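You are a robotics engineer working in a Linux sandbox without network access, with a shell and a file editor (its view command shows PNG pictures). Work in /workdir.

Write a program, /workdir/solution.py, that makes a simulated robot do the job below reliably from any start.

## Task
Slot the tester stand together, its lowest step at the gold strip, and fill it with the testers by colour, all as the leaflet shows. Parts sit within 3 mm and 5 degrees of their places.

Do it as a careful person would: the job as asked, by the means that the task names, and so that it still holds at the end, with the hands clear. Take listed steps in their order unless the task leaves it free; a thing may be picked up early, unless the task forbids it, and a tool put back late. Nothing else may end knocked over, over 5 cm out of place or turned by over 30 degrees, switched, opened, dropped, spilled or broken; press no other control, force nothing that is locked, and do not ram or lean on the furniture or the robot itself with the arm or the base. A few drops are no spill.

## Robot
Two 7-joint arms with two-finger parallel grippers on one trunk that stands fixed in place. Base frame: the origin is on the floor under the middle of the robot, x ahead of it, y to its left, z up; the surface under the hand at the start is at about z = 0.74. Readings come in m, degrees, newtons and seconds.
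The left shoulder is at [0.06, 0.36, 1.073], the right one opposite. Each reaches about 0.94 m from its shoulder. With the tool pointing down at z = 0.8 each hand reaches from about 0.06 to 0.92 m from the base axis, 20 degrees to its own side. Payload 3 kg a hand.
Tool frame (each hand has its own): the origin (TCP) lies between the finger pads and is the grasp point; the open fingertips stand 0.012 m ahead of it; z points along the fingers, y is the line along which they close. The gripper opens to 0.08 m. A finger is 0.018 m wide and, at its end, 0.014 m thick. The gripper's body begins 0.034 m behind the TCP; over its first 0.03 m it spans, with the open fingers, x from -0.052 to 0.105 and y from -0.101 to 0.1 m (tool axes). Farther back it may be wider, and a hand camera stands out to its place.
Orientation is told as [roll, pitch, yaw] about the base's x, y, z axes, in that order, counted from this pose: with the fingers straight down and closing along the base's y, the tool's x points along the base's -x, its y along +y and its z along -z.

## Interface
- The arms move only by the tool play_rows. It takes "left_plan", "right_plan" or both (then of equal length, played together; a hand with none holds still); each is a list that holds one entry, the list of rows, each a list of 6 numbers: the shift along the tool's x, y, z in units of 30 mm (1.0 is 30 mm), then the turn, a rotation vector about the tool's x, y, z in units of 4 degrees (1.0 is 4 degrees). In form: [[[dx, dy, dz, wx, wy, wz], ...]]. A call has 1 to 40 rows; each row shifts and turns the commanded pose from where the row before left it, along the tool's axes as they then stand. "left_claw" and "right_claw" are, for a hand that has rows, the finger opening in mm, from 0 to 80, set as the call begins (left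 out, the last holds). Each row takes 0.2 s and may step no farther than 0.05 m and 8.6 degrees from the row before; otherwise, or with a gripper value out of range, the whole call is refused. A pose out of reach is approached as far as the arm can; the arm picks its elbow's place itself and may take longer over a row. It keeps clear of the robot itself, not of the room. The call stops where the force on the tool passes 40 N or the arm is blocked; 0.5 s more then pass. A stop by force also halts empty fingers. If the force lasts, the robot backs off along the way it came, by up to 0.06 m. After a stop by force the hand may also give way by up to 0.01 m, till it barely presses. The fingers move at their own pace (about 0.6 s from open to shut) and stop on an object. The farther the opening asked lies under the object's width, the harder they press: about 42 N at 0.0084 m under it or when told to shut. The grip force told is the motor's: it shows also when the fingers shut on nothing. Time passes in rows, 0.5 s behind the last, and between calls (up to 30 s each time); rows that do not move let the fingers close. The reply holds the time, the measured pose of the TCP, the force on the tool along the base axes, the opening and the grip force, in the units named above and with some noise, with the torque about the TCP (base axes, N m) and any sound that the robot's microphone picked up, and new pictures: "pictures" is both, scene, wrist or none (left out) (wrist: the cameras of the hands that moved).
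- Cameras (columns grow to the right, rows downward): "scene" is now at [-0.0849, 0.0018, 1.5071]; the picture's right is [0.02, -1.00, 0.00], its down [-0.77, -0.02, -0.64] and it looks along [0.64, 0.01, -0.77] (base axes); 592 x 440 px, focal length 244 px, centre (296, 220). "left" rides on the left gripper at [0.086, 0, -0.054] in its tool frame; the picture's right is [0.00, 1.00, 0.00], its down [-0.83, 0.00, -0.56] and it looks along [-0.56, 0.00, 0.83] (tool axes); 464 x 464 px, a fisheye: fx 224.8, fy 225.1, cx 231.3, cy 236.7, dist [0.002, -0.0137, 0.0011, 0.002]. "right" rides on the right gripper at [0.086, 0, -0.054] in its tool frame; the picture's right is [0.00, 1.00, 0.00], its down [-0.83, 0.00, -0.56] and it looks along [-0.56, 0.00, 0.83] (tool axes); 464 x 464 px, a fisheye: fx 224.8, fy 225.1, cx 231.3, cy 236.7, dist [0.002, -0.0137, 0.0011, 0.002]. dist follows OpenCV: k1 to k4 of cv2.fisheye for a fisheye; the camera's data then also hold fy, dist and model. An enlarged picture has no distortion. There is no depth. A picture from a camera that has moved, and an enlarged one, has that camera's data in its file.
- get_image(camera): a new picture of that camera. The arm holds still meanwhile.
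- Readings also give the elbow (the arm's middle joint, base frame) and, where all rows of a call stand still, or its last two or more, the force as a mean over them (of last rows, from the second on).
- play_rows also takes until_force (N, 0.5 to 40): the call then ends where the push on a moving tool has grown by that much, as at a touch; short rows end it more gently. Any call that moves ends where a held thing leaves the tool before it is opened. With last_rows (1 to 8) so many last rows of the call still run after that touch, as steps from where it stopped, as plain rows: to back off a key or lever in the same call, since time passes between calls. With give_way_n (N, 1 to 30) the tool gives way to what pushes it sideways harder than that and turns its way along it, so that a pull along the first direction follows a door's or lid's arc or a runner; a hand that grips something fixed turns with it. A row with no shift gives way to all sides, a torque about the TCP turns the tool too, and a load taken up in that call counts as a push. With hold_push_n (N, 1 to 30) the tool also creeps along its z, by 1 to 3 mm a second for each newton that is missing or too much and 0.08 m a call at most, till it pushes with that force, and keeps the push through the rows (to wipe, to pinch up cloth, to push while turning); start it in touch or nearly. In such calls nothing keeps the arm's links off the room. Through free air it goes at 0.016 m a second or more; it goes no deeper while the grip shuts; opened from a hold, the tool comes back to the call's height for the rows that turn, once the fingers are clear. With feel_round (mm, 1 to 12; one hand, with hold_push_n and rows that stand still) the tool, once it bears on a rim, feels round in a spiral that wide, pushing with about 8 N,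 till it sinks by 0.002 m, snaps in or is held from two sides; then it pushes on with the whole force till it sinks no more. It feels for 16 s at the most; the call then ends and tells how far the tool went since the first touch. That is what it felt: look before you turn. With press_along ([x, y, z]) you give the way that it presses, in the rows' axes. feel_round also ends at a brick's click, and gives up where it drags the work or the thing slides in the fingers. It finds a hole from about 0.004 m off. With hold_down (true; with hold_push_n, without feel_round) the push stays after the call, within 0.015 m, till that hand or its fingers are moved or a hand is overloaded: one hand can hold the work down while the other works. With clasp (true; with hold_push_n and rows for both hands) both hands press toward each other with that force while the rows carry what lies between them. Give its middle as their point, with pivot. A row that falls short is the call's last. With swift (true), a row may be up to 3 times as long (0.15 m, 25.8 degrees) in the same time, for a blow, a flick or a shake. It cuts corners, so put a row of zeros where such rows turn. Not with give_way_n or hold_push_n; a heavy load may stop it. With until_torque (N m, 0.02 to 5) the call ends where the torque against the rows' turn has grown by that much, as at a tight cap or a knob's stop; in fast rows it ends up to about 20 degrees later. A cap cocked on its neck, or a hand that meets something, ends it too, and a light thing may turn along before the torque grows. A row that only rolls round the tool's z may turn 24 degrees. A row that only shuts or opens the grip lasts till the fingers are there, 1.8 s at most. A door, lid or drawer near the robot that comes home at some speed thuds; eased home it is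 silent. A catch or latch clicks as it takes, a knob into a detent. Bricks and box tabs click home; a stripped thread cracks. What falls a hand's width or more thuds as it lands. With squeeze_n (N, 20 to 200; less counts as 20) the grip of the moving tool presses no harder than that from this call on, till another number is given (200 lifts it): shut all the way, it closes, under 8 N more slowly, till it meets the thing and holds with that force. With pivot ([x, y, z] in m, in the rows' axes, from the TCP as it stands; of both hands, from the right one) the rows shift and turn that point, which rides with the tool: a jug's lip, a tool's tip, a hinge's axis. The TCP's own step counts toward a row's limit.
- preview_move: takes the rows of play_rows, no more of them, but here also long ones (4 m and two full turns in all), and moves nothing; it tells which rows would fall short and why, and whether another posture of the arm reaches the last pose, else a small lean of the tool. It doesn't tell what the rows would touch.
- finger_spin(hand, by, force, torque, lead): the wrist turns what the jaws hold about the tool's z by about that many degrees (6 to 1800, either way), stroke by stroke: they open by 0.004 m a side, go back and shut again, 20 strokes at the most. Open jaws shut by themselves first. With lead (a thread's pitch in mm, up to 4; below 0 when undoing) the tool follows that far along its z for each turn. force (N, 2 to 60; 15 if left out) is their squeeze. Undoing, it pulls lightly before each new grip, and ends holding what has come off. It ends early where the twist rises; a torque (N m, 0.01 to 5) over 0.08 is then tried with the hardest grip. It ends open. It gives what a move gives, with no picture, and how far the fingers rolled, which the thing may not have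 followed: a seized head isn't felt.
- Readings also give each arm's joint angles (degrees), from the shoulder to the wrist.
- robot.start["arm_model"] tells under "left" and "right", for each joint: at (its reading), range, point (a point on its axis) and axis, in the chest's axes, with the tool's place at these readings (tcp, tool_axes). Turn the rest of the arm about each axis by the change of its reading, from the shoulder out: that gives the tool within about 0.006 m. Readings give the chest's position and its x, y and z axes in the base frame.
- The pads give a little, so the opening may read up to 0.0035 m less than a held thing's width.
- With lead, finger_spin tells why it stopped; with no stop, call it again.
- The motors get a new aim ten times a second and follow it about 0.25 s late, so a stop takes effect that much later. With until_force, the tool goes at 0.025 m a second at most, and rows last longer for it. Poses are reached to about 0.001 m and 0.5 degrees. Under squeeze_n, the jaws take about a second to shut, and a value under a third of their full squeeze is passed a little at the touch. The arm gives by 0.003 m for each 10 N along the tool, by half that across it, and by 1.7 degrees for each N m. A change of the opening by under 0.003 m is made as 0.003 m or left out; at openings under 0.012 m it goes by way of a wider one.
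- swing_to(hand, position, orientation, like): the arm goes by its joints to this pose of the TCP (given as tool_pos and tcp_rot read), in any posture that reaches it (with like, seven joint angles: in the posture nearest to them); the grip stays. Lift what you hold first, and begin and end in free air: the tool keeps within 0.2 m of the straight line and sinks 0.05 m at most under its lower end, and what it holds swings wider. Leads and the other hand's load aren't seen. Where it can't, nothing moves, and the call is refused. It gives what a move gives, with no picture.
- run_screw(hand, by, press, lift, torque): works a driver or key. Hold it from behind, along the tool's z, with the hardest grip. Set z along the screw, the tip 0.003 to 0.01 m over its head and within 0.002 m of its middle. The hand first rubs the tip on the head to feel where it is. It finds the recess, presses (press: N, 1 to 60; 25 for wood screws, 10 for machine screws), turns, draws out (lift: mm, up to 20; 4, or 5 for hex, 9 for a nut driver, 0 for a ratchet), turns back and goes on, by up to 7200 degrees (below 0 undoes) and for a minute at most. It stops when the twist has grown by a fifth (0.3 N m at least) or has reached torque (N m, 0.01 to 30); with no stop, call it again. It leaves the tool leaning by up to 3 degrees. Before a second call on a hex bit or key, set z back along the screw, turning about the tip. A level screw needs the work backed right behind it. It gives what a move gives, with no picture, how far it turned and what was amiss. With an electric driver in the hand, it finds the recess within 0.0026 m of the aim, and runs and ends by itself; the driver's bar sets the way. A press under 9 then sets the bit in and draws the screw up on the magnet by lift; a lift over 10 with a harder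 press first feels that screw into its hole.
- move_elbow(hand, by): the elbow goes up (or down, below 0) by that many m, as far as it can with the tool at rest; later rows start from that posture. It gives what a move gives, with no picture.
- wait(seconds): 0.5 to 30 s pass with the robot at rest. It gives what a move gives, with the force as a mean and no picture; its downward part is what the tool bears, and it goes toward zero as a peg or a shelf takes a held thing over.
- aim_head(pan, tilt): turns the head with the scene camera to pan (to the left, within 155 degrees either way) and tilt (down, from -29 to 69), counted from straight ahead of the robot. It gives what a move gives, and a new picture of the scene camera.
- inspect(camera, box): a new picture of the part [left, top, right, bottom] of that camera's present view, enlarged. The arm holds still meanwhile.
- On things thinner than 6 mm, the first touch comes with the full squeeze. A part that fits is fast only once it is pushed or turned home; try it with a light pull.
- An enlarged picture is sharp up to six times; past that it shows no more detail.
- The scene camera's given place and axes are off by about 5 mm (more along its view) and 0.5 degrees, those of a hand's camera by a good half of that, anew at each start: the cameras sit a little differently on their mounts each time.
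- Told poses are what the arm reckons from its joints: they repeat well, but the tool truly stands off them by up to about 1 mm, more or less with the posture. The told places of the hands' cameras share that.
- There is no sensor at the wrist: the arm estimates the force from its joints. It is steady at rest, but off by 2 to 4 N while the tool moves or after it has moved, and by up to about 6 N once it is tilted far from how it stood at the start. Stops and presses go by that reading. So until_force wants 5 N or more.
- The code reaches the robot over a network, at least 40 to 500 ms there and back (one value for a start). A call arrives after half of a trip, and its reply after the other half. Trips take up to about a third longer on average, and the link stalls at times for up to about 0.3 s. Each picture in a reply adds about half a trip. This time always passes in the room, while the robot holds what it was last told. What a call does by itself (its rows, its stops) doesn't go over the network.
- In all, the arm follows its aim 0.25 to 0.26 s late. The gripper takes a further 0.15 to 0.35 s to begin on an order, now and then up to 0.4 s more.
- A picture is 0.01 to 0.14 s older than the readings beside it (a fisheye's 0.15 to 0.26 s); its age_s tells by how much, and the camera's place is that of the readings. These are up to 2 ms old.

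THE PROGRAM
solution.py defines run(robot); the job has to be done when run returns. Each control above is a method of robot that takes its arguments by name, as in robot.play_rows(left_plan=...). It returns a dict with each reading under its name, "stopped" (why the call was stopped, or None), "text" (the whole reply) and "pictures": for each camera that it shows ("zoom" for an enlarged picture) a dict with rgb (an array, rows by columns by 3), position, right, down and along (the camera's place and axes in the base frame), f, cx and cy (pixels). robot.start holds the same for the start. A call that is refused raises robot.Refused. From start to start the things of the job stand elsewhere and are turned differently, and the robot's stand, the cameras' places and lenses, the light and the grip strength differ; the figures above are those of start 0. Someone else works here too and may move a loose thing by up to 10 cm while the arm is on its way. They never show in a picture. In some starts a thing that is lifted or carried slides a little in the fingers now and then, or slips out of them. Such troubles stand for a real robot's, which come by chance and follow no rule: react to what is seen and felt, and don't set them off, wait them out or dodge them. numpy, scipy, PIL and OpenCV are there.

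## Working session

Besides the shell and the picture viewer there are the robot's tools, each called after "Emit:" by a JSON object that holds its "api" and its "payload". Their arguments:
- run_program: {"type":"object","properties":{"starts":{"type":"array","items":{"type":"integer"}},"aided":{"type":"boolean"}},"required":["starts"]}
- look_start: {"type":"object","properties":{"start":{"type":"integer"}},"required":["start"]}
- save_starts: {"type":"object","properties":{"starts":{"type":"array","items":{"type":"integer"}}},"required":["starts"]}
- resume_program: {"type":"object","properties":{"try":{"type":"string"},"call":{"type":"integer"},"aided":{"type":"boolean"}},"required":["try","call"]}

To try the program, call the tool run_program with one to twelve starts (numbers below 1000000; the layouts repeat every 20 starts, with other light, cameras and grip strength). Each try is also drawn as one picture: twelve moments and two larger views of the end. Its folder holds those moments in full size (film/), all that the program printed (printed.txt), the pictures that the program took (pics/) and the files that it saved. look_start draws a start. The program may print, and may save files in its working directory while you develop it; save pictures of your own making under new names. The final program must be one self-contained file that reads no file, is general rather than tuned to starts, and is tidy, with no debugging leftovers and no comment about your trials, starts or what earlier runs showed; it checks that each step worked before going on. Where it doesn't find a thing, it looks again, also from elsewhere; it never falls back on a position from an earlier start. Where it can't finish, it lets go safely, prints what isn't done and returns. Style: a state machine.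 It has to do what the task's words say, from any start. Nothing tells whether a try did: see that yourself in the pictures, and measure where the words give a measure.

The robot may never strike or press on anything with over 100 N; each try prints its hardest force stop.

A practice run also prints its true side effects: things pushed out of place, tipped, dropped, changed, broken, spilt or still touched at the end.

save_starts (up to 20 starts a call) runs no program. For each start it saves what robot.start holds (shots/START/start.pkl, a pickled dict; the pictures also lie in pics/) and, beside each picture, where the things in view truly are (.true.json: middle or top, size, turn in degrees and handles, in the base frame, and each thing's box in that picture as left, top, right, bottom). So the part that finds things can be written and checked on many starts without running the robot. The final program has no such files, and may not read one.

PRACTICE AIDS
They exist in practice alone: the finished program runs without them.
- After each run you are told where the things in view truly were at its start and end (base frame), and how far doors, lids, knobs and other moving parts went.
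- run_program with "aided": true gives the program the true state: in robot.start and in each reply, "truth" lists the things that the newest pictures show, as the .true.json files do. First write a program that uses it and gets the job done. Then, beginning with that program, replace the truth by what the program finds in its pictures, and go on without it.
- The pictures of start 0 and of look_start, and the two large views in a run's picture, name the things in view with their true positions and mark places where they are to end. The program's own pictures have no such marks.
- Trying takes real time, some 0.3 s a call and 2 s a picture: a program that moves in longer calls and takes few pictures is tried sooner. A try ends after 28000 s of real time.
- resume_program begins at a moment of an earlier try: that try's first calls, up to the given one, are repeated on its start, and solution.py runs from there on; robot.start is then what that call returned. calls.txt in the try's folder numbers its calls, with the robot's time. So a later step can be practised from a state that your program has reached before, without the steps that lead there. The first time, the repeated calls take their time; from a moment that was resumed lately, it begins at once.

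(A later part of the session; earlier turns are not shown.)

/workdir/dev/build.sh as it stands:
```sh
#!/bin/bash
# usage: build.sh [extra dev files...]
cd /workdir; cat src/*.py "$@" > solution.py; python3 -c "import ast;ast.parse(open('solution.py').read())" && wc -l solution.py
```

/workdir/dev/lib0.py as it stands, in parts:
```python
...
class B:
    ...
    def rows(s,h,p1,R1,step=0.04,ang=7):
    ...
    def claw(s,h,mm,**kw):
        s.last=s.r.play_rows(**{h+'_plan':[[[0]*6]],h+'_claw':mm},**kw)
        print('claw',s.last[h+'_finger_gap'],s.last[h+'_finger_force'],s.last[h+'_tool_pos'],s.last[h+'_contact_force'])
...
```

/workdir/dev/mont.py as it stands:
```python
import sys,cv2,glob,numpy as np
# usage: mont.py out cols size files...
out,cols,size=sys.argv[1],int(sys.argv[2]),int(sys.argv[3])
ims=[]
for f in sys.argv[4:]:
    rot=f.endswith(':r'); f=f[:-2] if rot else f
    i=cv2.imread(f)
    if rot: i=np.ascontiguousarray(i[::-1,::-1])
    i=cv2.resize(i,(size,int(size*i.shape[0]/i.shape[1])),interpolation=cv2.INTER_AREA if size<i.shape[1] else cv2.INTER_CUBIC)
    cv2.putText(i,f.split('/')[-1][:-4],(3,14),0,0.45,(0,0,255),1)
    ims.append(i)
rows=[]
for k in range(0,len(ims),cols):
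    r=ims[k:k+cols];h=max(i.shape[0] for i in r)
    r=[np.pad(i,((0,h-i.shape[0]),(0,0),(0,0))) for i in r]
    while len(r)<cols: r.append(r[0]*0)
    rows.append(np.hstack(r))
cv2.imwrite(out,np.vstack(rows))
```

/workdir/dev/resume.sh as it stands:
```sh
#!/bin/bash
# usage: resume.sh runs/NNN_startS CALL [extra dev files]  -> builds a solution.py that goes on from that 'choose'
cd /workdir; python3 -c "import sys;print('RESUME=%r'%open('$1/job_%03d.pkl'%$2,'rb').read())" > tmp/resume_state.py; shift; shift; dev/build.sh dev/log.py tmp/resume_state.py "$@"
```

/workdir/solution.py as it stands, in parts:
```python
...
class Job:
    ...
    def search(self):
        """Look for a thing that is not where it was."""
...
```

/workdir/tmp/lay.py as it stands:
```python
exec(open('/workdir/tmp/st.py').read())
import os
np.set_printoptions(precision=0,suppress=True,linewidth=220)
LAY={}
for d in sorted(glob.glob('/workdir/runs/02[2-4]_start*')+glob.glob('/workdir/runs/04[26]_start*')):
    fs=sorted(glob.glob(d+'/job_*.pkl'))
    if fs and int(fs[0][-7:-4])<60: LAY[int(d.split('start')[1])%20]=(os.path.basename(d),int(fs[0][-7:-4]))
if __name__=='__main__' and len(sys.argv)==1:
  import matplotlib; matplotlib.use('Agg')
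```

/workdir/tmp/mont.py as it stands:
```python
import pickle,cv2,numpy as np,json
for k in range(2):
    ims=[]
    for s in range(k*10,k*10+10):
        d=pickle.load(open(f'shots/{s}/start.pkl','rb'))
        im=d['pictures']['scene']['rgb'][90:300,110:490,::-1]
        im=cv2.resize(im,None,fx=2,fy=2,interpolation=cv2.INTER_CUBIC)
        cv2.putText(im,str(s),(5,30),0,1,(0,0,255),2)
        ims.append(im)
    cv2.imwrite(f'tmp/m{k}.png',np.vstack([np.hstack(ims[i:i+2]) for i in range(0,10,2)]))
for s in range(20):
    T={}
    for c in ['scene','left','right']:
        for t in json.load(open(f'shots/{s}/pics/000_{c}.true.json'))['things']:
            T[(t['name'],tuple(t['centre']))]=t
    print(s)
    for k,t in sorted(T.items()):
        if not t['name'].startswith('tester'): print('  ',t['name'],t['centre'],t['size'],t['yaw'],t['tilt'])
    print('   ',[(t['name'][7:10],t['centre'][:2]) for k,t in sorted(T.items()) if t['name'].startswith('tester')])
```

View /workdir/tmp/m.png

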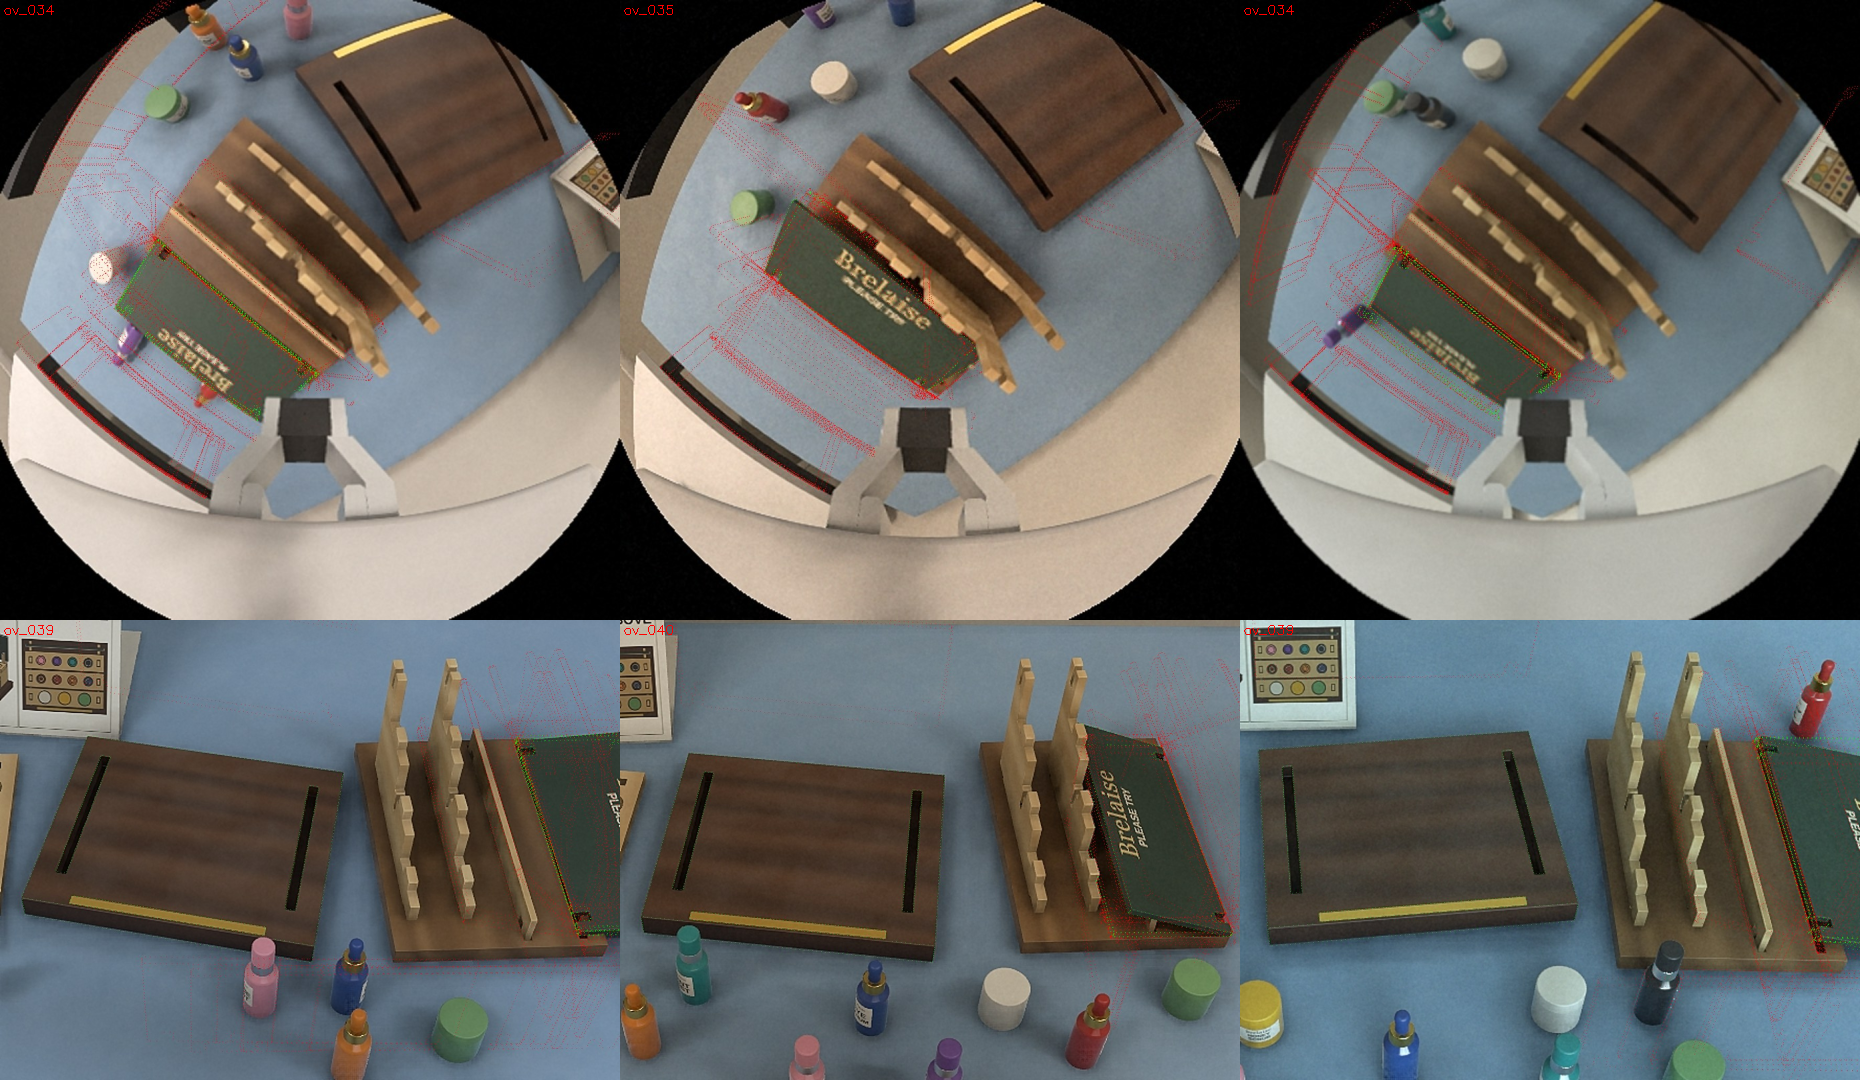

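```bash
cd /workdir && dev/resume.sh runs/052_start8 39 dev/exp_tab.py
```

```text
2291 solution.py
```

Emit:
{"api": "resume_program", "payload": {"try": "052_start8", "call": 39, "aided": true}}

```text
start 8: the program ran to its end; ended at 205 s after 77 calls; force stops 0; side effects: none; picture: runs/053_start8/film.png
truly, at the start (base frame, m): stand plinth middle [0.613, -0.032, 0.753], turned -84.0 degrees; stepped cheek middle [0.596, -0.229, 0.82], turned -1.0 degrees; stepped cheek middle [0.595, -0.279, 0.82], turned -1.0 degrees; cross brace middle [0.594, -0.329, 0.766], turned -1.0 degrees; header sign middle [0.593, -0.379, 0.801], turned -1.0 degrees; tester pot middle [0.419, -0.149, 0.76], turned 37.0 degrees; tester pot middle [0.405, 0.095, 0.76], turned -83.0 degrees; tester pot middle [0.348, -0.245, 0.76], turned 59.0 degrees; pot shelf middle [0.551, 0.276, 0.746], turned 0.0 degrees; tester dropper middle [0.401, 0.212, 0.784], turned 150.0 degrees; tester dropper middle [0.765, -0.443, 0.784], turned 167.0 degrees; tester dropper middle [0.367, 0.348, 0.784], turned 18.0 degrees; tester dropper middle [0.36, -0.02, 0.784], turned 141.0 degrees; bottle shelf middle [0.586, 0.175, 0.746], turned -3.0 degrees; tester spray middle [0.333, 0.112, 0.784], turned -16.0 degrees; tester spray middle [0.464, -0.501, 0.784], turned -48.0 degrees
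truly, at the end (base frame, m): stand plinth middle [0.613, -0.032, 0.753], turned -84.0 degrees; stepped cheek middle [0.607, 0.076, 0.826], turned 6.0 degrees; stepped cheek middle [0.628, -0.139, 0.826], turned 6.0 degrees; cross brace middle [0.594, -0.329, 0.766], turned -2.0 degrees; header sign middle [0.603, -0.347, 0.783], turned 4.0 degrees; tester pot middle [0.419, -0.149, 0.76], turned 37.0 degrees; tester pot middle [0.405, 0.095, 0.76], turned -83.0 degrees; tester pot middle [0.348, -0.245, 0.76], turned 59.0 degrees; pot shelf middle [0.551, 0.276, 0.746], turned 0.0 degrees; tester dropper middle [0.401, 0.212, 0.784], turned 150.0 degrees; tester dropper middle [0.765, -0.443, 0.784], turned 167.0 degrees; tester dropper middle [0.367, 0.348, 0.784], turned 18.0 degrees; tester dropper middle [0.36, -0.02, 0.784], turned 141.0 degrees; bottle shelf middle [0.586, 0.175, 0.746], turned -3.0 degrees; tester spray middle [0.333, 0.112, 0.784], turned -16.0 degrees; tester spray middle [0.464, -0.503, 0.784], turned -50.0 degrees
Not done: cross brace, pot shelf, middle shelf, top shelf, header sign, pink spray, purple spray, teal spray, black spray, brown dropper, red dropper, orange dropper, blue dropper, white pot, yellow pot, green pot
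```

```bash
cd /workdir && cut -c1-170 runs/053_start8/log.txt | head -50; python3 dev/mont.py tmp/m.png 4 464 $(ls runs/053_start8/pics/*right.png | tail -8)
```

```text
 79.8 #39 cand 1 0 [ 477.6 -372.7  774.2  -95.7 -144.7  -14.9] 1.7358091775919433 14.308444626326148
 79.8 #39 cand 1 180 [ 477.6 -372.7  774.2 -141.8   93.8    8.8] 1.7361534609045777 14.308444626326148
 79.8 #39 cand -1 0 [ 722.1 -381.1  774.5 -145.1  -89.    -9.5] 0.8336861813323827 14.308444626326148
 79.8 #39 cand -1 180 [ 722.1 -381.1  774.5  -90.5  147.5   14.4] 1.2178160283208648 14.308444626326148
 83.4 #40     swing r 0  [ 478.  -372.8  834. ] [ -4.8 -10.1 113.4] F [-0.9  1.5  0.1] gap 0.0  
 85.0 #41     play_ r 3 {'right_claw': 18.30844462632615} [ 478.  -373.1  834. ] [ -5.  -10.6 113.4] F [-0.9  2.5  0.5] gap 18.0  
 85.0 #41    LOOK right 41
 85.0 #41       fit SIGN pr 3 d [-0.3 -2.7  0.8 -1.1 -0.4 -0.8] q 0.96 103 0.6
 86.3 #42     play_ r 3  [ 477.6 -375.4  802.9] [ -4.9 -11.6 113.8] F [-1.3  1.9  0.6] gap 18.0  
 86.3 #42    LOOK right 42
 86.3 #42       fit SIGN pr 2 d [ 0.  -0.5  0.5 -0.5  0.1  0.3] q 0.98 87 0.5
 87.2 #43     play_ r 1  [ 478.4 -370.4  800.1] [ -5.1 -12.  113.9] F [-0.6  1.1 -0.2] gap 18.0  
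 88.6 #44     play_ r 1 {'until_force': 10} [ 478.1 -366.   780.3] [ -5.1 -12.  113.9] F [-1.2  0.1  0.4] gap 18.0  
 89.6 #45     play_ r 2  [ 477.9 -366.   780.5] [ -5.1 -12.  113.9] F [-1.2  0.2  0.4] gap 18.0  
 89.6 #45    LOOK right 45
 90.6 #46     play_ r 1 {'until_force': 10} [ 477.8 -376.1  778.4] [ -5.1 -12.  113.9] F [-0.2  1.6  1.6] gap 18.0  
 91.6 #47     play_ r 2  [ 477.8 -375.9  778.4] [ -5.1 -12.  113.9] F [-0.2  1.5  1.5] gap 18.0  
 91.6 #47    LOOK right 47
 92.8 #48     play_ r 1 {'right_claw': 0.0} [ 477.9 -375.9  778.3] [ -5.1 -12.  113.8] F [-0.2  1.5  1.4] gap 12.0  
 93.9 #49     play_ r 2  [ 477.8 -375.9  778.3] [ -5.1 -12.  113.8] F [-0.2  1.4  1.4] gap 12.0  
 93.9 #49    LOOK right 49
 95.6 #50     play_ r 5  [ 477.3 -376.5  803. ] [ -5.1 -12.1 113.8] F [-2.   0.4  0.3] gap 11.9  
 95.6 #50    LOOK right 50
 97.8 #51     play_ r 8  [ 477.5 -376.1  863.1] [ -5.  -12.1 113.8] F [ 0.2  1.7 -0.2] gap 11.6  
 97.8 #51    LOOK right 51
 99.5 #52     play_ r 8  [ 478.1 -375.1  959.6] [ -5.2 -11.9 113.8] F [-1.2  2.   0.6] gap 0.0 STOP the held thing left the tool 
 99.5 #52 STATE recover
101.1 #53 STATE choose
101.1 #53 STATE search
101.9 #54     play_ l 1  [ 359.8  599.8 1130.1] [ -0.1 -27.9 -72. ] F [-0.6  1.7 -0.4] gap 80.0  
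102.9 #55     play_ r 2  [ 477.6 -375.2 1010.6] [ -5.1 -11.9 113.9] F [-0.4  0.1  0.6] gap 0.0  
107.9 #56     swing r 0  [ 615.7 -286.5 1005.6] [  0.1  10.  -50.3] F [-0.5  0.5  0.4] gap 0.0  
109.0 #57     play_ r 2  [ 615.7 -286.5 1005.6] [  0.1  10.  -50.2] F [-0.5  0.5  0.3] gap 0.0  
109.0 #57    LOOK right 57
112.2 #58     swing r 0  [ 616.7 -469.7 1006.3] [ 0.1 10.  46.7] F [ 0.5  1.8 -0.1] gap 0.0  
113.2 #59     play_ r 2  [ 617.  -469.5 1006. ] [ 0.1 10.  46.6] F [ 0.9  1.9 -0.8] gap 0.0  
113.2 #59    LOOK right 59
115.8 #60     swing r 0  [ 359.5 -600.2 1130.4] [ -0.2 -28.   72.1] F [-1.4  1.9  0.6] gap 0.0  
117.0 #62    SIDE scene 62 f 1047
117.0 #62       fit group1 pr 3 d [ 0.5 -0.6  0.3 -0.   0.   0. ] q 0.98 632 1.0
117.0 #62       fit SIGN pr 1.5 d [-4.1  0.1  0.2  0.   1.1 -1.4] q 0.19 217 0.8
117.0 #62       fit SIGN pr 3 d [ -5.2   1.5 -19.3   2.7   3.7  -1.4] q 0.29 238 0.8
117.0 #62    SEATED header sign q 0.19 h 2.7
117.0 #62       fit SIGN pr 8 d [ 3.4  1.5 -3.1 -9.1 -1.1 -0. ] q 0.13 486 1.7
117.0 #62       fit SIGN pr 8 d [ 1.7  0.3  0.8  1.3 -0.6 -0. ] q 0.07 527 1.8
117.0 #62       fit SIGN pr 8 d [13.3 -0.8 -1.6 -0.7  0.6  0.3] q 0.05 481 1.7
117.0 #62       fit SIGN pr 5 d [ 0.3  4.2  0.  -0.   0.  -0.5] q 0.20 512 1.8
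117.0 #62       fit SIGN pr 5 d [ 0.6  4.6  0.  -0.  -0.  -0.4] q 0.20 469 1.6
117.0 #62       fit SIGN pr 5 d [-1.2  3.9  0.  -0.   0.  -0.1] q 0.20 500 1.7
117.0 #62       fit SIGN pr 5 d [ 4.1  5.8 -0.   0.  -0.  -2.3] q 0.21 603 2.1
```

View /workdir/tmp/m.png

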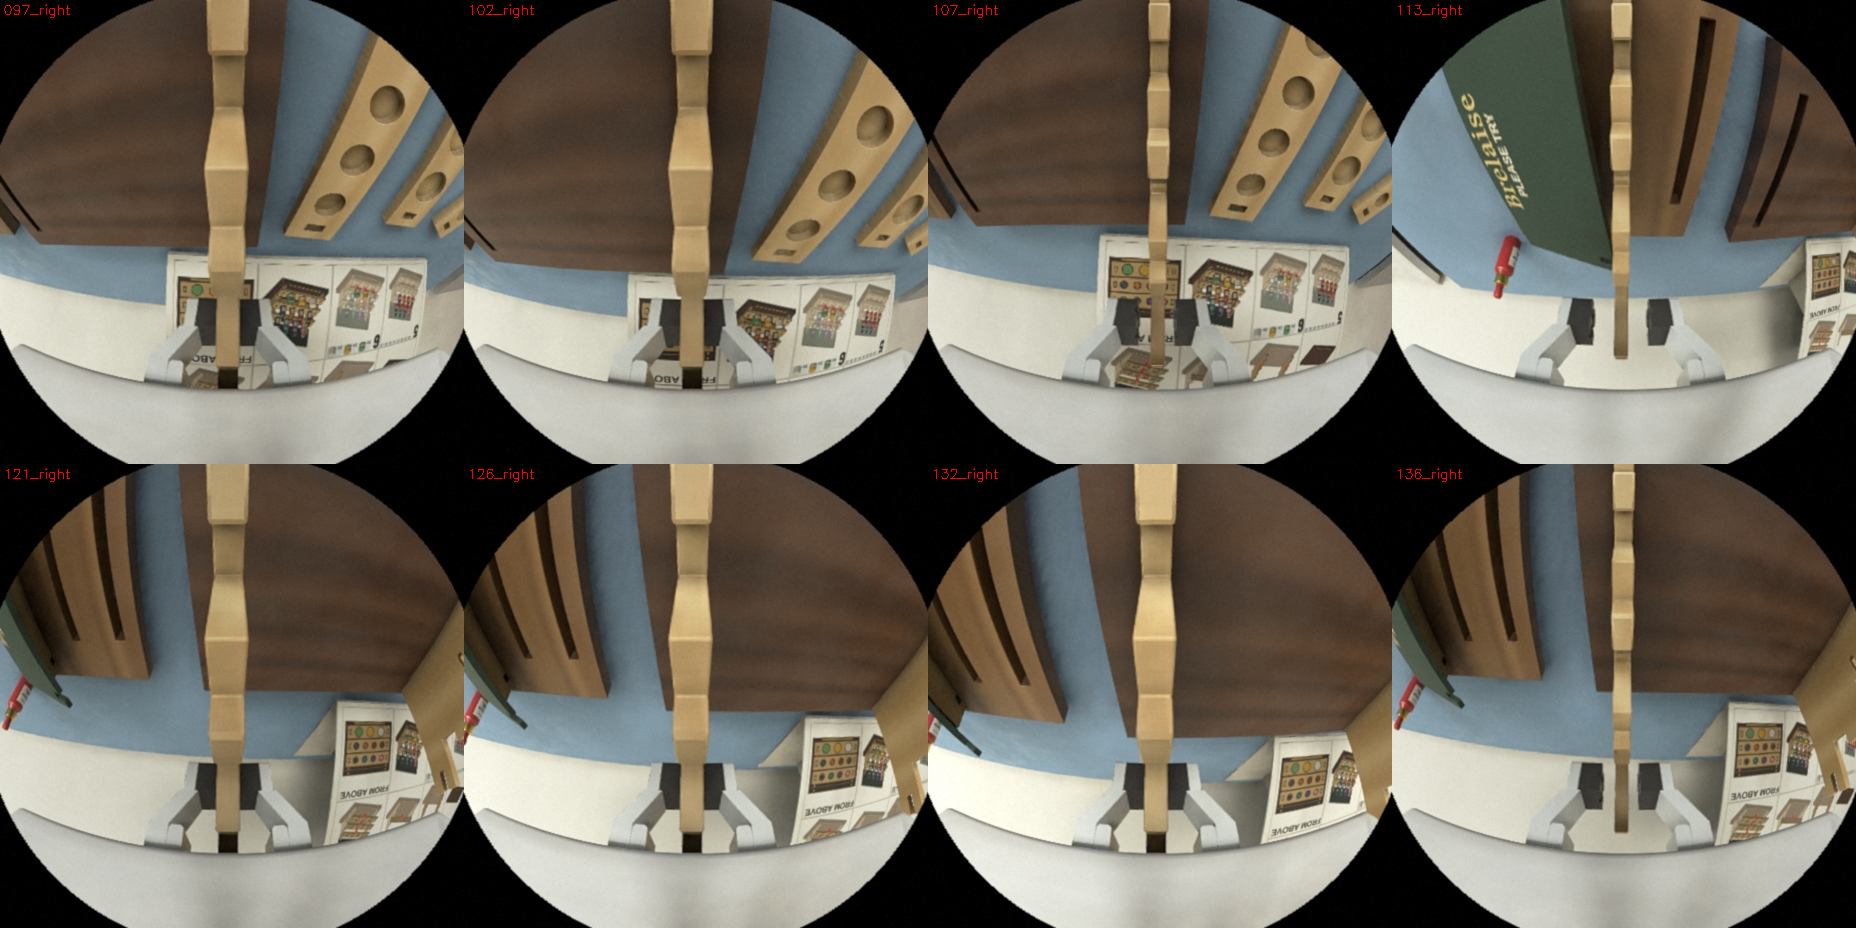

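```bash
cd /workdir && python3 dev/mont.py tmp/m.png 3 600 $(ls runs/053_start8/pics/*right.png | head -7 | tail -6); ls runs/053_start8/pics/*.png | head -12
```

```text
runs/053_start8/pics/051_zoom.png
runs/053_start8/pics/052_scene.png
runs/053_start8/pics/054_right.png
runs/053_start8/pics/055_right.png
runs/053_start8/pics/059_right.png
runs/053_start8/pics/061_right.png
runs/053_start8/pics/064_right.png
runs/053_start8/pics/065_right.png
runs/053_start8/pics/066_right.png
runs/053_start8/pics/068_right.png
runs/053_start8/pics/074_right.png
runs/053_start8/pics/076_right.png
```

View /workdir/tmp/m.png

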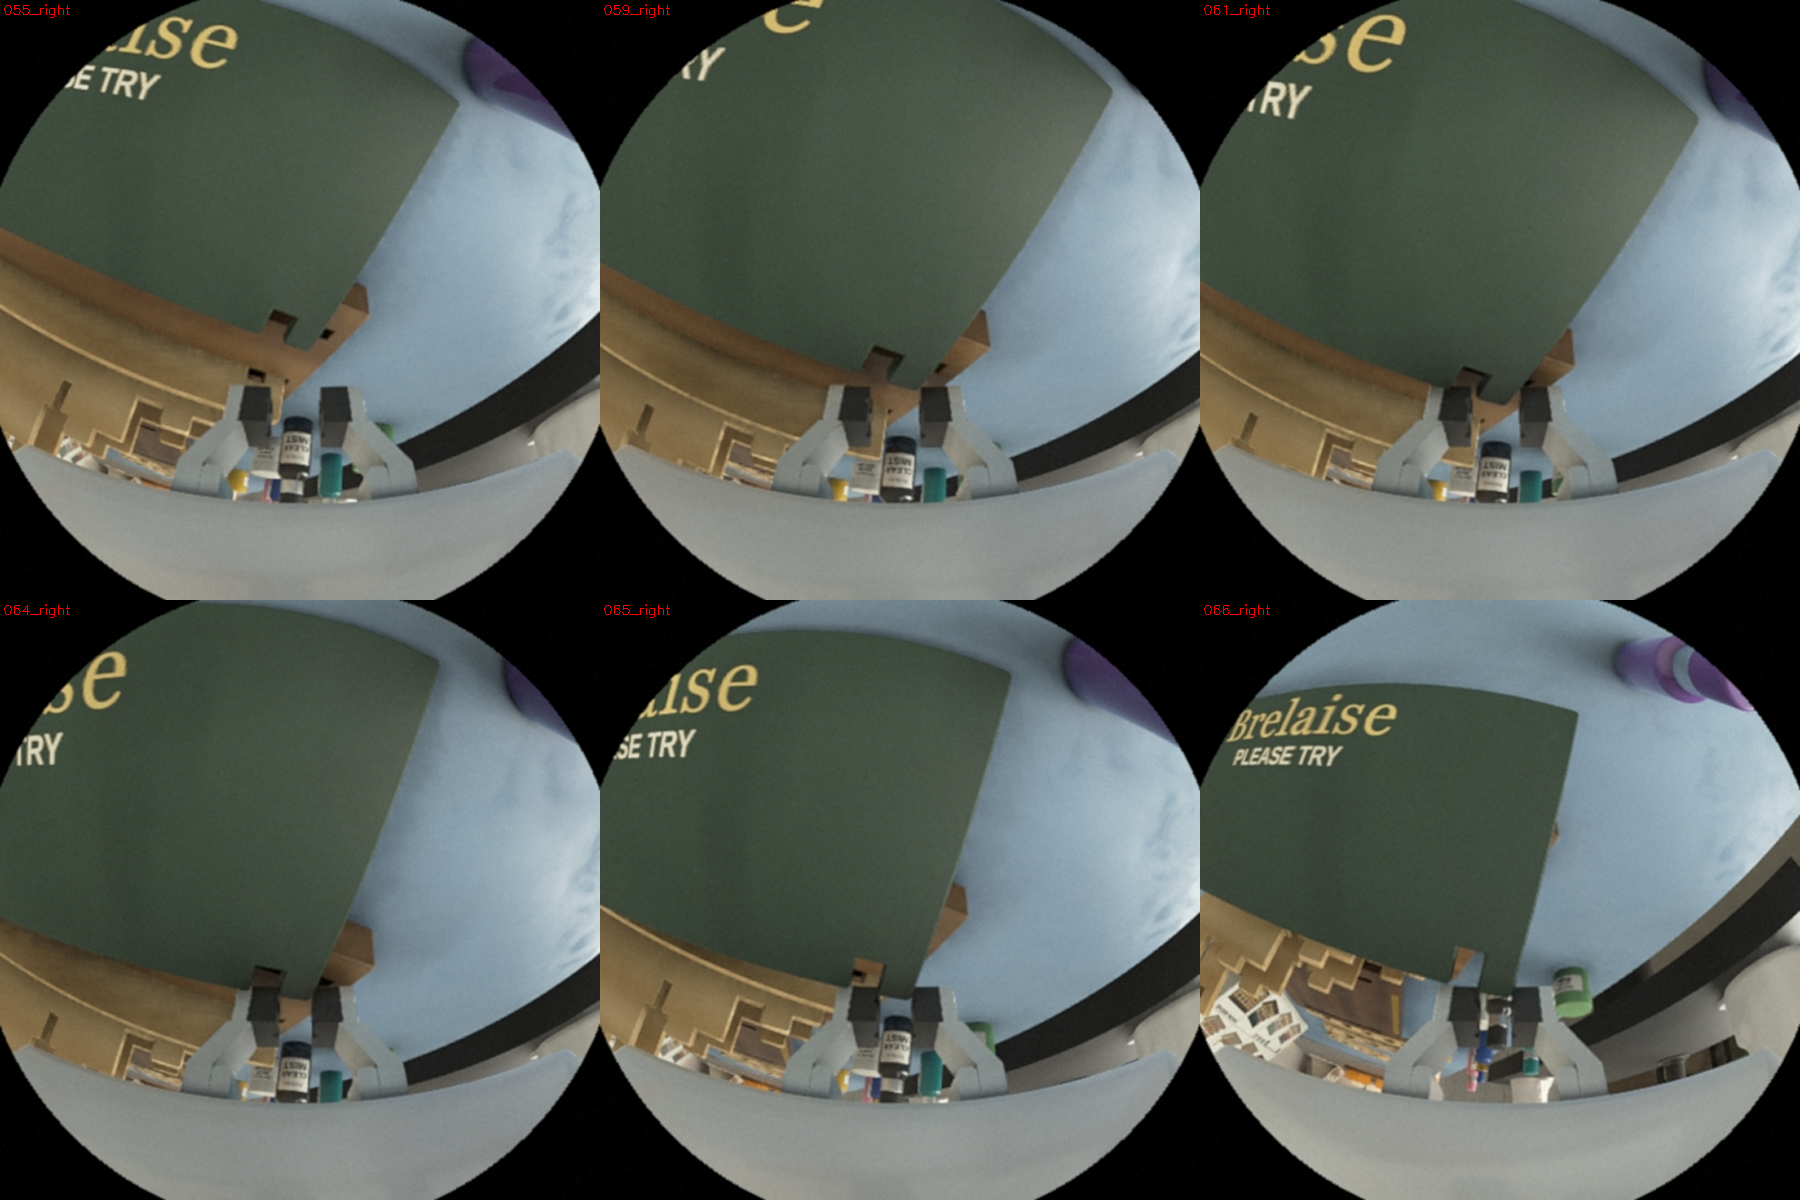

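```bash
cd /workdir && cat > tmp/slips.py <<'EOF'
import glob,re,os
n=0; rows=[]
for d in sorted(glob.glob('runs/0*_start*')):
    f=d+'/log.txt'
    if not os.path.exists(f): continue
    src=open(d+'/solution.py').read() if os.path.exists(d+'/solution.py') else ''
    if 'def dev_setup' in src or 'RESUME=' in src[-200000:] and 'RESUME=b' in src: continue
    L=open(f).read().split('\n')
    if len(L)<900: continue
    n+=1; cur={}; z0={}; t0={}
    done='stand is built' in open(d+'/printed.txt').read()
    for i,l in enumerate(L):
        m=re.search(r'STATE (take|put) (.*?) (left|right) turn',l)
        if m: cur[m.group(3)[0]]=m.group(2); st=m.group(1)
        if 'STATE hand_over' in l: st='hand_over'; cur['l']=cur['r']='header sign' if True else None
        m=re.search(r'play_ ([lr]) 1 \{.*claw.: 0.0\} \[(.*?)\]',l)
        if m: z0[m.group(1)]=[float(x) for x in m.group(2).split()]; t0[m.group(1)]=float(l.split()[0])
        if 'left the tool' in l:
            m=re.search(r'(play_|swing) ([lr]) \d+ (\{.*?\})? *\[(.*?)\]',l); s=m.group(2); p=[float(x) for x in m.group(4).split()]
            q=z0.get(s,p)
            rows.append((d[5:],cur.get(s),st,m.group(1),'dz %.0f'%(p[2]-q[2]),'dxy %.0f'%((p[0]-q[0])**2+(p[1]-q[1])**2)**.5,'dt %.1f'%(float(l.split()[0])-t0.get(s,0)),done))
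print(n)
for r in rows: print(*r)
EOF
python3 tmp/slips.py
```

```text
98
016_start85 orange dropper put play_ dz 170 dxy 0 dt 2.9 False
016_start85 white pot put play_ dz 148 dxy 1 dt 2.8 False
019_start100 pot shelf put play_ dz 200 dxy 1 dt 3.1 False
022_start112 pot shelf put play_ dz 27 dxy 1 dt 1.9 True
022_start112 green pot put play_ dz 37 dxy 0 dt 2.1 True
022_start114 white pot put play_ dz 34 dxy 1 dt 2.0 True
022_start114 white pot take play_ dz 25 dxy 0 dt 1.4 True
022_start118 yellow pot put play_ dz 133 dxy 1 dt 2.6 True
030_start145 white pot put play_ dz 196 dxy 0 dt 3.3 False
030_start145 green pot put play_ dz 154 dxy 1 dt 3.2 False
030_start147 white pot take play_ dz 25 dxy 0 dt 1.3 True
033_start145 blue dropper put play_ dz 115 dxy 0 dt 2.9 True
042_start311 green pot put play_ dz 186 dxy 0 dt 2.9 True
042_start321 header sign hand_over play_ dz 141 dxy 0 dt 2.7 True
042_start321 pot shelf put swing dz 170 dxy 235 dt 5.7 True
046_start329 yellow pot put play_ dz 198 dxy 0 dt 3.0 True
046_start336 pot shelf take play_ dz 25 dxy 1 dt 1.3 False
046_start336 pot shelf put play_ dz 66 dxy 0 dt 2.3 False
046_start336 white pot take play_ dz 154 dxy 0 dt 2.6 False
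047_start329 pot shelf take play_ dz 25 dxy 0 dt 1.5 True
050_start340 header sign hand_over play_ dz 165 dxy 0 dt 3.9 False
050_start340 blue dropper put play_ dz 88 dxy 1 dt 3.1 False
050_start348 middle shelf put swing dz 198 dxy 281 dt 6.8 True
050_start350 top shelf put swing dz 194 dxy 274 dt 9.6 True
050_start351 green pot put play_ dz 154 dxy 1 dt 2.7 True
```

```bash
cd /workdir && grep -h "SLID " runs/04[2-7]_*/log.txt runs/050_*/log.txt | cut -c1-110 | sed 's/  */ /g' | awk '{$1="";$2="";print}' | sort | head -90; for d in runs/04[2-7]_* runs/050_*; do a=$(grep -c "SLID " $d/log.txt); b=$(grep -c "left the tool" $d/log.txt); [ $((a+b)) -gt 0 ] && echo -n "$(basename $d):$a/$b "; done
```

```text
  SLID black spray [ 6.7 0. 17.2 0. 0.5 0. ]
  SLID black spray [ 8. 0. 22.5 0. 1. 0. ]
  SLID black spray [ 9.4 0. 22. 0. -0.2 0. ]
  SLID blue dropper [ 0.6 0. 15.4 0. 8.3 0. ]
  SLID brown dropper [ 2.2 0. -1.2 0. 0.9 0. ]
  SLID brown dropper [ 4.4 0. 6. 0. -2.9 0. ]
  SLID brown dropper [ 6.9 0. 22.8 0. 1.6 0. ]
  SLID brown dropper [ 8.7 0. 14.6 0. -0.6 0. ]
  SLID brown dropper [-0.1 0. 0.1 0. -0.2 0. ]
  SLID brown dropper [-4.5 0. 3.5 0. 3.6 0. ]
  SLID brown dropper [0.4 0. 3.6 0. 0.1 0. ]
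  SLID brown dropper [2.1 0. 2.6 0. 0.1 0. ]
  SLID cross brace [ 0. 0. 0.5 0. -0.1 0. ]
  SLID cross brace [ 0.2 0. 0.1 0. -0.2 0. ]
  SLID cross brace [ 0.4 0. -1.1 0. -2.5 0. ]
  SLID cross brace [ 1.9 0. 0.4 0. -0.2 0. ]
  SLID cross brace [-0.2 0. 0.4 0. -0.1 0. ]
  SLID cross brace [-0.3 0. 0.8 0. 0.1 0. ]
  SLID cross brace [-0.5 0. -0.3 0. 0.1 0. ]
  SLID cross brace [-0.9 0. -0.8 0. 0.1 0. ]
  SLID header sign [ 0.2 0. 0.9 0. -0.5 0. ]
  SLID header sign [ 1.4 0. 2. 0. -0. 0. ]
  SLID header sign [ 1.8 0. 2.6 0. -0.4 0. ]
  SLID header sign [ 2.4 0. -2.2 0. -0.2 0. ]
  SLID header sign [-0. 0. -3.1 0. 0.5 0. ]
  SLID header sign [-0.3 0. 5.1 0. -0. 0. ]
  SLID header sign [-0.6 0. -2.6 0. 0.3 0. ]
  SLID header sign [-1.2 0. 2.5 0. 1.1 0. ]
  SLID header sign [-1.5 0. 0.1 0. 2. 0. ]
  SLID header sign [-2.2 0. -5.1 0. 0.1 0. ]
  SLID header sign [0.5 0. 2.3 0. 0.6 0. ]
  SLID header sign [22.3 0. 21. 0. 31.2 0. ]
  SLID left cheek [ 0. -0. 0.3 -0. -0.5 -0. ]
  SLID left cheek [ 0.1 0. -0.3 0. -0.3 -0. ]
  SLID left cheek [ 1. 0. -0.1 0. -2.2 0. ]
  SLID left cheek [ 1.6 0. -1.7 0. 0.8 0. ]
  SLID left cheek [ 9.4 0. 22.3 0. -0.2 0. ]
  SLID left cheek [-0. 0. -0.1 0. -1.9 0. ]
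  SLID left cheek [-0. 0. -1.6 0. -1.6 0. ]
  SLID left cheek [-0.1 0. 1.6 0. -1.8 0. ]
  SLID left cheek [-0.2 0. -3.2 0. -0.1 0. ]
  SLID left cheek [-0.4 0. -0.1 0. -1.6 0. ]
  SLID left cheek [-0.4 0. 0.4 -0. -0.7 0. ]
  SLID left cheek [-1.3 0. 0.7 0. 5.2 0. ]
  SLID left cheek [-1.4 0. -0. 0. -1.7 0. ]
  SLID left cheek [-1.8 0. 0.8 0. -1.6 0. ]
  SLID left cheek [-2. 0. -0.1 -0. -1.1 0. ]
  SLID left cheek [-2.1 0. 0.7 0. -1. 0. ]
  SLID left cheek [2. 0. 0.2 0. 3.5 0. ]
  SLID orange dropper [ 0.6 0. 15.2 0. 0.7 0. ]
  SLID orange dropper [ 3. 0. -3.8 0. -2.1 0. ]
  SLID orange dropper [2.2 0. 6.5 0. 0.8 0. ]
  SLID pink spray [ 4. 0. -0.8 0. 5.1 0. ]
  SLID pink spray [ 4.6 0. -6.7 0. 0.2 0. ]
  SLID pot shelf [ 0. -0. -0.2 0. 0.1 0. ]
  SLID pot shelf [ 0.1 0. -0. -0. 0. -0. ]
  SLID pot shelf [ 0.1 0. -0.1 0. 0.1 0. ]
  SLID pot shelf [ 0.1 0. -0.1 0. 0.2 0. ]
  SLID pot shelf [ 0.5 0. 0.3 -0. -1. -0. ]
  SLID pot shelf [-0.1 0. -0.2 0. 0.1 0. ]
  SLID pot shelf [-0.2 0. 0.3 0. 0.2 0. ]
  SLID pot shelf [-0.4 0. 4.6 -0. 0.6 0. ]
  SLID pot shelf [-1.1 0. -1.3 0. 1.4 0. ]
  SLID purple spray [ 2.7 0. -2.7 0. 0.4 0. ]
  SLID purple spray [ 8.8 0. 22.5 0. -0.1 0. ]
  SLID red dropper [ 2.5 0. 2.4 0. -0.2 0. ]
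  SLID red dropper [ 3.4 0. -3.9 0. -2.6 0. ]
  SLID red dropper [ 4.2 0. 13.5 0. 7.3 0. ]
  SLID red dropper [ 9.6 0. 15.1 0. 0.1 0. ]
  SLID red dropper [-1.5 0. -2.9 0. 0.8 0. ]
  SLID right cheek [-0.6 0. 1.1 0. -5.9 0. ]
  SLID right cheek [-1.6 0. -2.8 0. -0.5 0. ]
  SLID right cheek [-1.7 0. -2.7 0. -1. 0. ]
  SLID right cheek [-9. -0. 21.4 -0. 0.1 -0. ]
  SLID teal spray [ 5.1 0. -0.9 0. 1.3 0. ]
  SLID teal spray [ 6.6 0. 14.8 0. 0.5 0. ]
  SLID top shelf [-0.8 0. 3.1 -0. 0.5 -0. ]
  SLID white pot [ 2.2 0. 4.5 0. -2.1 0. ]
042_start310:0/1 042_start311:0/1 042_start313:1/0 042_start314:8/0 042_start321:5/2 043_start11:1/0 043_start3:6/0 043_start8:1/0 044_start14:0/1 044_start18:4/0 044_start3:1/0 045_start14:0/1 045_start15:2/0 045_start8:1/0 046_start320:2/0 046_start323:1/0 046_start324:3/0 046_start325:3/0 046_start329:1/1 046_start330:6/0 046_start335:1/1 046_start336:6/3 047_start320:0/1 047_start324:2/0 047_start325:2/0 047_start326:1/0 047_start327:1/0 047_start329:3/1 047_start330:2/0 047_start336:1/0 050_start340:1/2 050_start341:3/0 050_start344:1/0 050_start346:3/0 050_start347:3/0 050_start348:2/1 050_start350:0/1 050_start351:0/1 
```

```bash
cd /workdir && cat tmp/fuzz.py; echo ------; cat tmp/fuzz2.py; echo ------; cat tmp/dry.py; cat dev/dbg.py | head -30
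```

```text
exec(open('/workdir/tmp/lay.py').read().split("if __name__")[0])
import time
def make(seed):
    rg=np.random.default_rng(seed)
    while True:
        s=rg.choice(list(LAY)); J,P=job_of(*LAY[s]); W=J.world
        x0=W.table[:,0].min(); d=np.array([rg.choice([195,290,290,340,395,395])-x0,rg.uniform(-30,30)])
        M=shift(*d)
        W.table=np.float32(rectangle(x0+d[0],x0+d[0]+700,-680,680))
        for t in W.children(None): t.local=M@t.local
        ps=[t.local for t in W.testers]
        for t,k in zip(W.testers,rg.permutation(11)): t.local=shift(*rg.uniform(-10,10,2))@ps[k]
        W.plinth.local=shift(*W.plinth.pose[:3,3]+[*rg.uniform(-30,30,2),0])@turn(z=rg.choice([-90,-90,0,90,180])+rg.uniform(-15,15))
        W.rack.local=W.rack.local@shift(*rg.uniform(-25,25,2))@turn(z=rg.uniform(-10,10))
        if rg.random()<0.5:
            a,b=rg.choice(3,2,replace=False); W.shelves[a].local,W.shelves[b].local=W.shelves[b].local,W.shelves[a].local
        ok=all(clearance(apply(t.pose,t.shape.skin),W.solids([t]+W.children(t)))>(20 if t.is_round else 12) for t in W.children(None) if t is not W.leaflet)
        if ok:
            for a in J.arms: set_arm(a,tool_pose((360,600*(1 if a is J.left else -1),1130),-72*(1 if a is J.left else -1),28),80)
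            return J,P,s,x0+d[0]
def park(J,a,held): set_arm(a,tool_pose((360,600*(1 if a is J.left else -1),1130),-(42 if held else 72)*(1 if a is J.left else -1),28),6 if held else 30)
def dry(seed):
    J,P,s,x0=make(seed); W=J.world
    t0=time.time(); J.workplace=J.planner.workplace(); out=['%d L%d x0 %.0f plinth %s %.0f rack %s'%(seed,s,x0,W.plinth.pose[:2,3],yaw_of(W.plinth.pose),W.rack.pose[:2,3])]
    for k in range(130):
        st=J.choose(); n=st.__name__; p=J.plan
        if n in('take','put','lay_down'):
            if p.goal is None: park(J,p.arm,True); p.thing.parent=p.arm; p.thing.local=inverse(p.grip.tool); p.thing.grip=p.grip; out.append('hold'+p.arm.side[0])
            elif p.seating: p.thing.parent,p.thing.local=W.plinth,p.goal; gi=[i for i,g in enumerate(p.thing.grips) if g is p.grip][0]; out.append(p.thing.name[:3]+p.arm.side[0].upper()+(str(gi) if gi else ''))
            else: p.thing.set(p.goal,W.rack if p.thing in W.racked else None); out.append('ASIDE(%s%s%s)'%(p.thing.name[:3],p.arm.side[0].upper(),p.goal[:2,3]))
        elif n=='hand_over':
            a=J.other(W.sign.parent); park(J,W.sign.parent,False); W.sign.parent=a; park(J,a,True); out.append('HO')
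        elif n=='draw_plinth':
            d=J.planner.plan_drag(J.workplace,[a for a in J.arms if not W.children(a)]); W.plinth.failures+=1
            if d[0] and W.plinth.failures<=MOST_FAILURES: out.append('DRAG%s'%(J.workplace-W.plinth.pose)[:2,3]); W.plinth.set(J.workplace); J.workplace=J.planner.workplace()
            else: out.append('NODRAG'); J.workplace=None
        elif n=='choose': out.append('?')
        else: break
    left=[(t.name,t.pose[:2,3].round().tolist()) for t in W.unseated()]
    print('OK  ' if not left else 'FAIL',' '.join(out),left[:2] if left else '','%.0fs'%(time.time()-t0),flush=True)
    return J,P
if sys.argv[0].endswith('fuzz.py'):
  for s in map(int,sys.argv[1:]): dry(s)
------
# the plinth or the rack moved by 90 mm in 8 directions; parts only
exec(open('/workdir/tmp/fuzz.py').read().split("if sys.argv[0]")[0])
_w=World.waiting
def make(seed):
    s,name,k=seed//100,('plinth','rack')[seed//10%10],seed%10
    J,P=job_of(*LAY[s]); W=J.world; t=P[name]
    t.local=shift(*circle(90,8)[k])@t.local
    ok=clearance(apply(t.pose,t.shape.skin),W.solids([t]+W.children(t)))>3 and W.on_table(apply(t.pose,t.shape.skin)[::9],0)
    if not ok: return None
    for a in J.arms: park(J,a,False)
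    return J,P,s,W.table[:,0].min()
_make=make
World.unseated=lambda self:[t for t in self.parts+self.testers[:4] if t.parent is not self.plinth]
for s in map(int,sys.argv[2:]):
  for n in map(int,sys.argv[1]):
    for k in range(8):
        seed=s*100+n*10+k; m=_make(seed)
        if m: make=lambda seed:m; dry(seed)
------
# plan-level dry run on the 20 layouts
exec(open('/workdir/dev/dbg.py').read())
import time
np.set_printoptions(precision=0,suppress=True,linewidth=200)
class R:
    class Refused(Exception): pass
def dry(s,verbose=False):
    r=R(); r.start=pickle.load(open(f'/workdir/shots/{s}/start.pkl','rb'))
    J=Job(r); W=J.world; T=truth(s)
    W.plinth.set(T['plinth']); W.plinth.local[2,3]=766
    rk=T['cheek1']@shift(y=-75); rk[2,3]=760; W.rack.set(rk)
    for part,(_,slot) in zip([*W.cheeks,W.brace,W.sign],RACK_SLOTS): part.parent,part.local=W.rack,slot
    sc=[View(r.start['pictures']['scene'])]
    W.table=table_outline(sc[0])
    W.shelves[0].set(T['pshelf']); W.shelves[1].set(T['bshelf'])
    for t in W.testers:
        n=t.name.split()[0]
        if n in T: t.set(shift(*T[n][:3,3]))
    W.find(W.leaflet,sc)
    for t in W.missing():
        if not W.find(t,sc):
            if t.is_round:
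                for y in (-480,480,-540,540,-400,400):
                    if clearance(np.array([[450.,y,770]]),W.solids())>45: t.set(shift(450,y,740)); break
            elif t is not W.leaflet: t.set(shift(y=-82 if T['bshelf'][1,3]<T['pshelf'][1,3] else 82)@T['bshelf'])
    if verbose: print([(t.name,t.pose[:2,3],round(yaw_of(t.pose))) for t in W.shelves+[W.leaflet] if t.local is not None])
    t0=time.time(); J.workplace=J.planner.workplace(); out=['%d plinth %s %.0f'%(s,W.plinth.pose[:2,3],yaw_of(W.plinth.pose)),'table x0 %.0f'%W.table[:,0].min(),'wp %s %.1fs'%(None if J.workplace is None else J.workplace[:2,3],time.time()-t0)]
    held={}
    for k in range(60):
        st=J.choose(); n=st.__name__; p=J.plan
        if n in('take','put','lay_down'):
            if p.goal is None: p.thing.parent=p.arm; p.thing.local=inverse(p.grip.tool); p.thing.grip=p.grip; p.arm.link.reply=dict(p.arm.link.reply,**{p.arm.side+'_tool_pos':[.36,.6*(1 if p.arm.side=='left' else -1),1.13]}); out.append('hold'+p.arm.side[0])
            elif p.seating: p.thing.parent,p.thing.local=W.plinth,p.goal; gi=[i for i,g in enumerate(p.thing.grips) if g is p.grip][0]; out.append(p.thing.name[:3]+p.arm.side[0].upper()+(str(gi) if gi else ''))
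            else: p.thing.set(p.goal,W.rack if p.thing in W.racked else None); out.append('ASIDE(%s%s%s)'%(p.thing.name[:3],p.arm.side[0].upper(),p.goal[:2,3]))
        elif n=='hand_over':
            a=J.other(W.sign.parent); W.sign.parent=a; a.link.reply=dict(a.link.reply,**{a.side+'_tool_pos':[.36,.6*(1 if a.side=='left' else -1),1.13]}); out.append('HO')
        elif n=='draw_plinth':
            d=J.planner.plan_drag(J.workplace,J.arms); out.append('DRAG(%s)'%(d and (d[0].side,d[1][:2,3]),)); W.plinth.set(J.workplace); J.workplace=None
        elif n=='choose': out.append('?')
        else: out.append(n+str([t.name for t in W.waiting()][:1])); break
    print(' '.join(out),'%.0fs'%(time.time()-t0),flush=True)
for s in map(int,sys.argv[1:]): dry(s)
import sys,glob,json,pickle
exec(''.join(open(f).read() for f in sorted(glob.glob('/workdir/src/*.py'))))
def load(f):
    z=json.load(open(f[:-4]+'.json'));z['rgb']=cv2.imread(f)[...,::-1];return z
def overlay(view,items,scale=2,blockers=(),im=None):
    if im is None: im=cv2.resize((view.rgb[...,::-1]*255).astype(np.uint8),None,fx=scale,fy=scale,interpolation=cv2.INTER_CUBIC)
    for shape,pose,col in items:
        P,_=shape.edges(apply(inverse(pose),view.eye)); P=apply(pose,P)
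        ok=np.ones(len(P),bool)
        for s in list(blockers)+view.hand: ok&=~s.hides(view.eye,P+unit(view.eye-P),-0.2)
        for u in (view.pixels(P[ok])+0.5)*scale-0.5:
            if 0<=u[0]<im.shape[1]-1 and 0<=u[1]<im.shape[0]-1: im[int(u[1]+.5),int(u[0]+.5)]=col
    return im
def tpose(t,dz):
    return shift(*(np.array(t['centre'])*1000+[0,0,dz]))@turn(z=t['yaw'])
def truth(s):
    T=json.load(open(f'/workdir/shots/{s%20}/pics/000_scene.true.json'))['things']
    N=['plinth','cheek1','cheek2','brace','sign','white','yellow','green','pshelf','brown','red','orange','blue','bshelf','pink','purple']
    dz={'plinth':13,'cheek1':-60.5,'cheek2':-60.5,'brace':-20,'sign':-55,'pshelf':-6,'bshelf':-6}
    out={n:tpose(t,dz.get(n,0)) for n,t in zip(N,T)}
    for n in out:
        if n not in dz: out[n][2,3]=740
    return out
```

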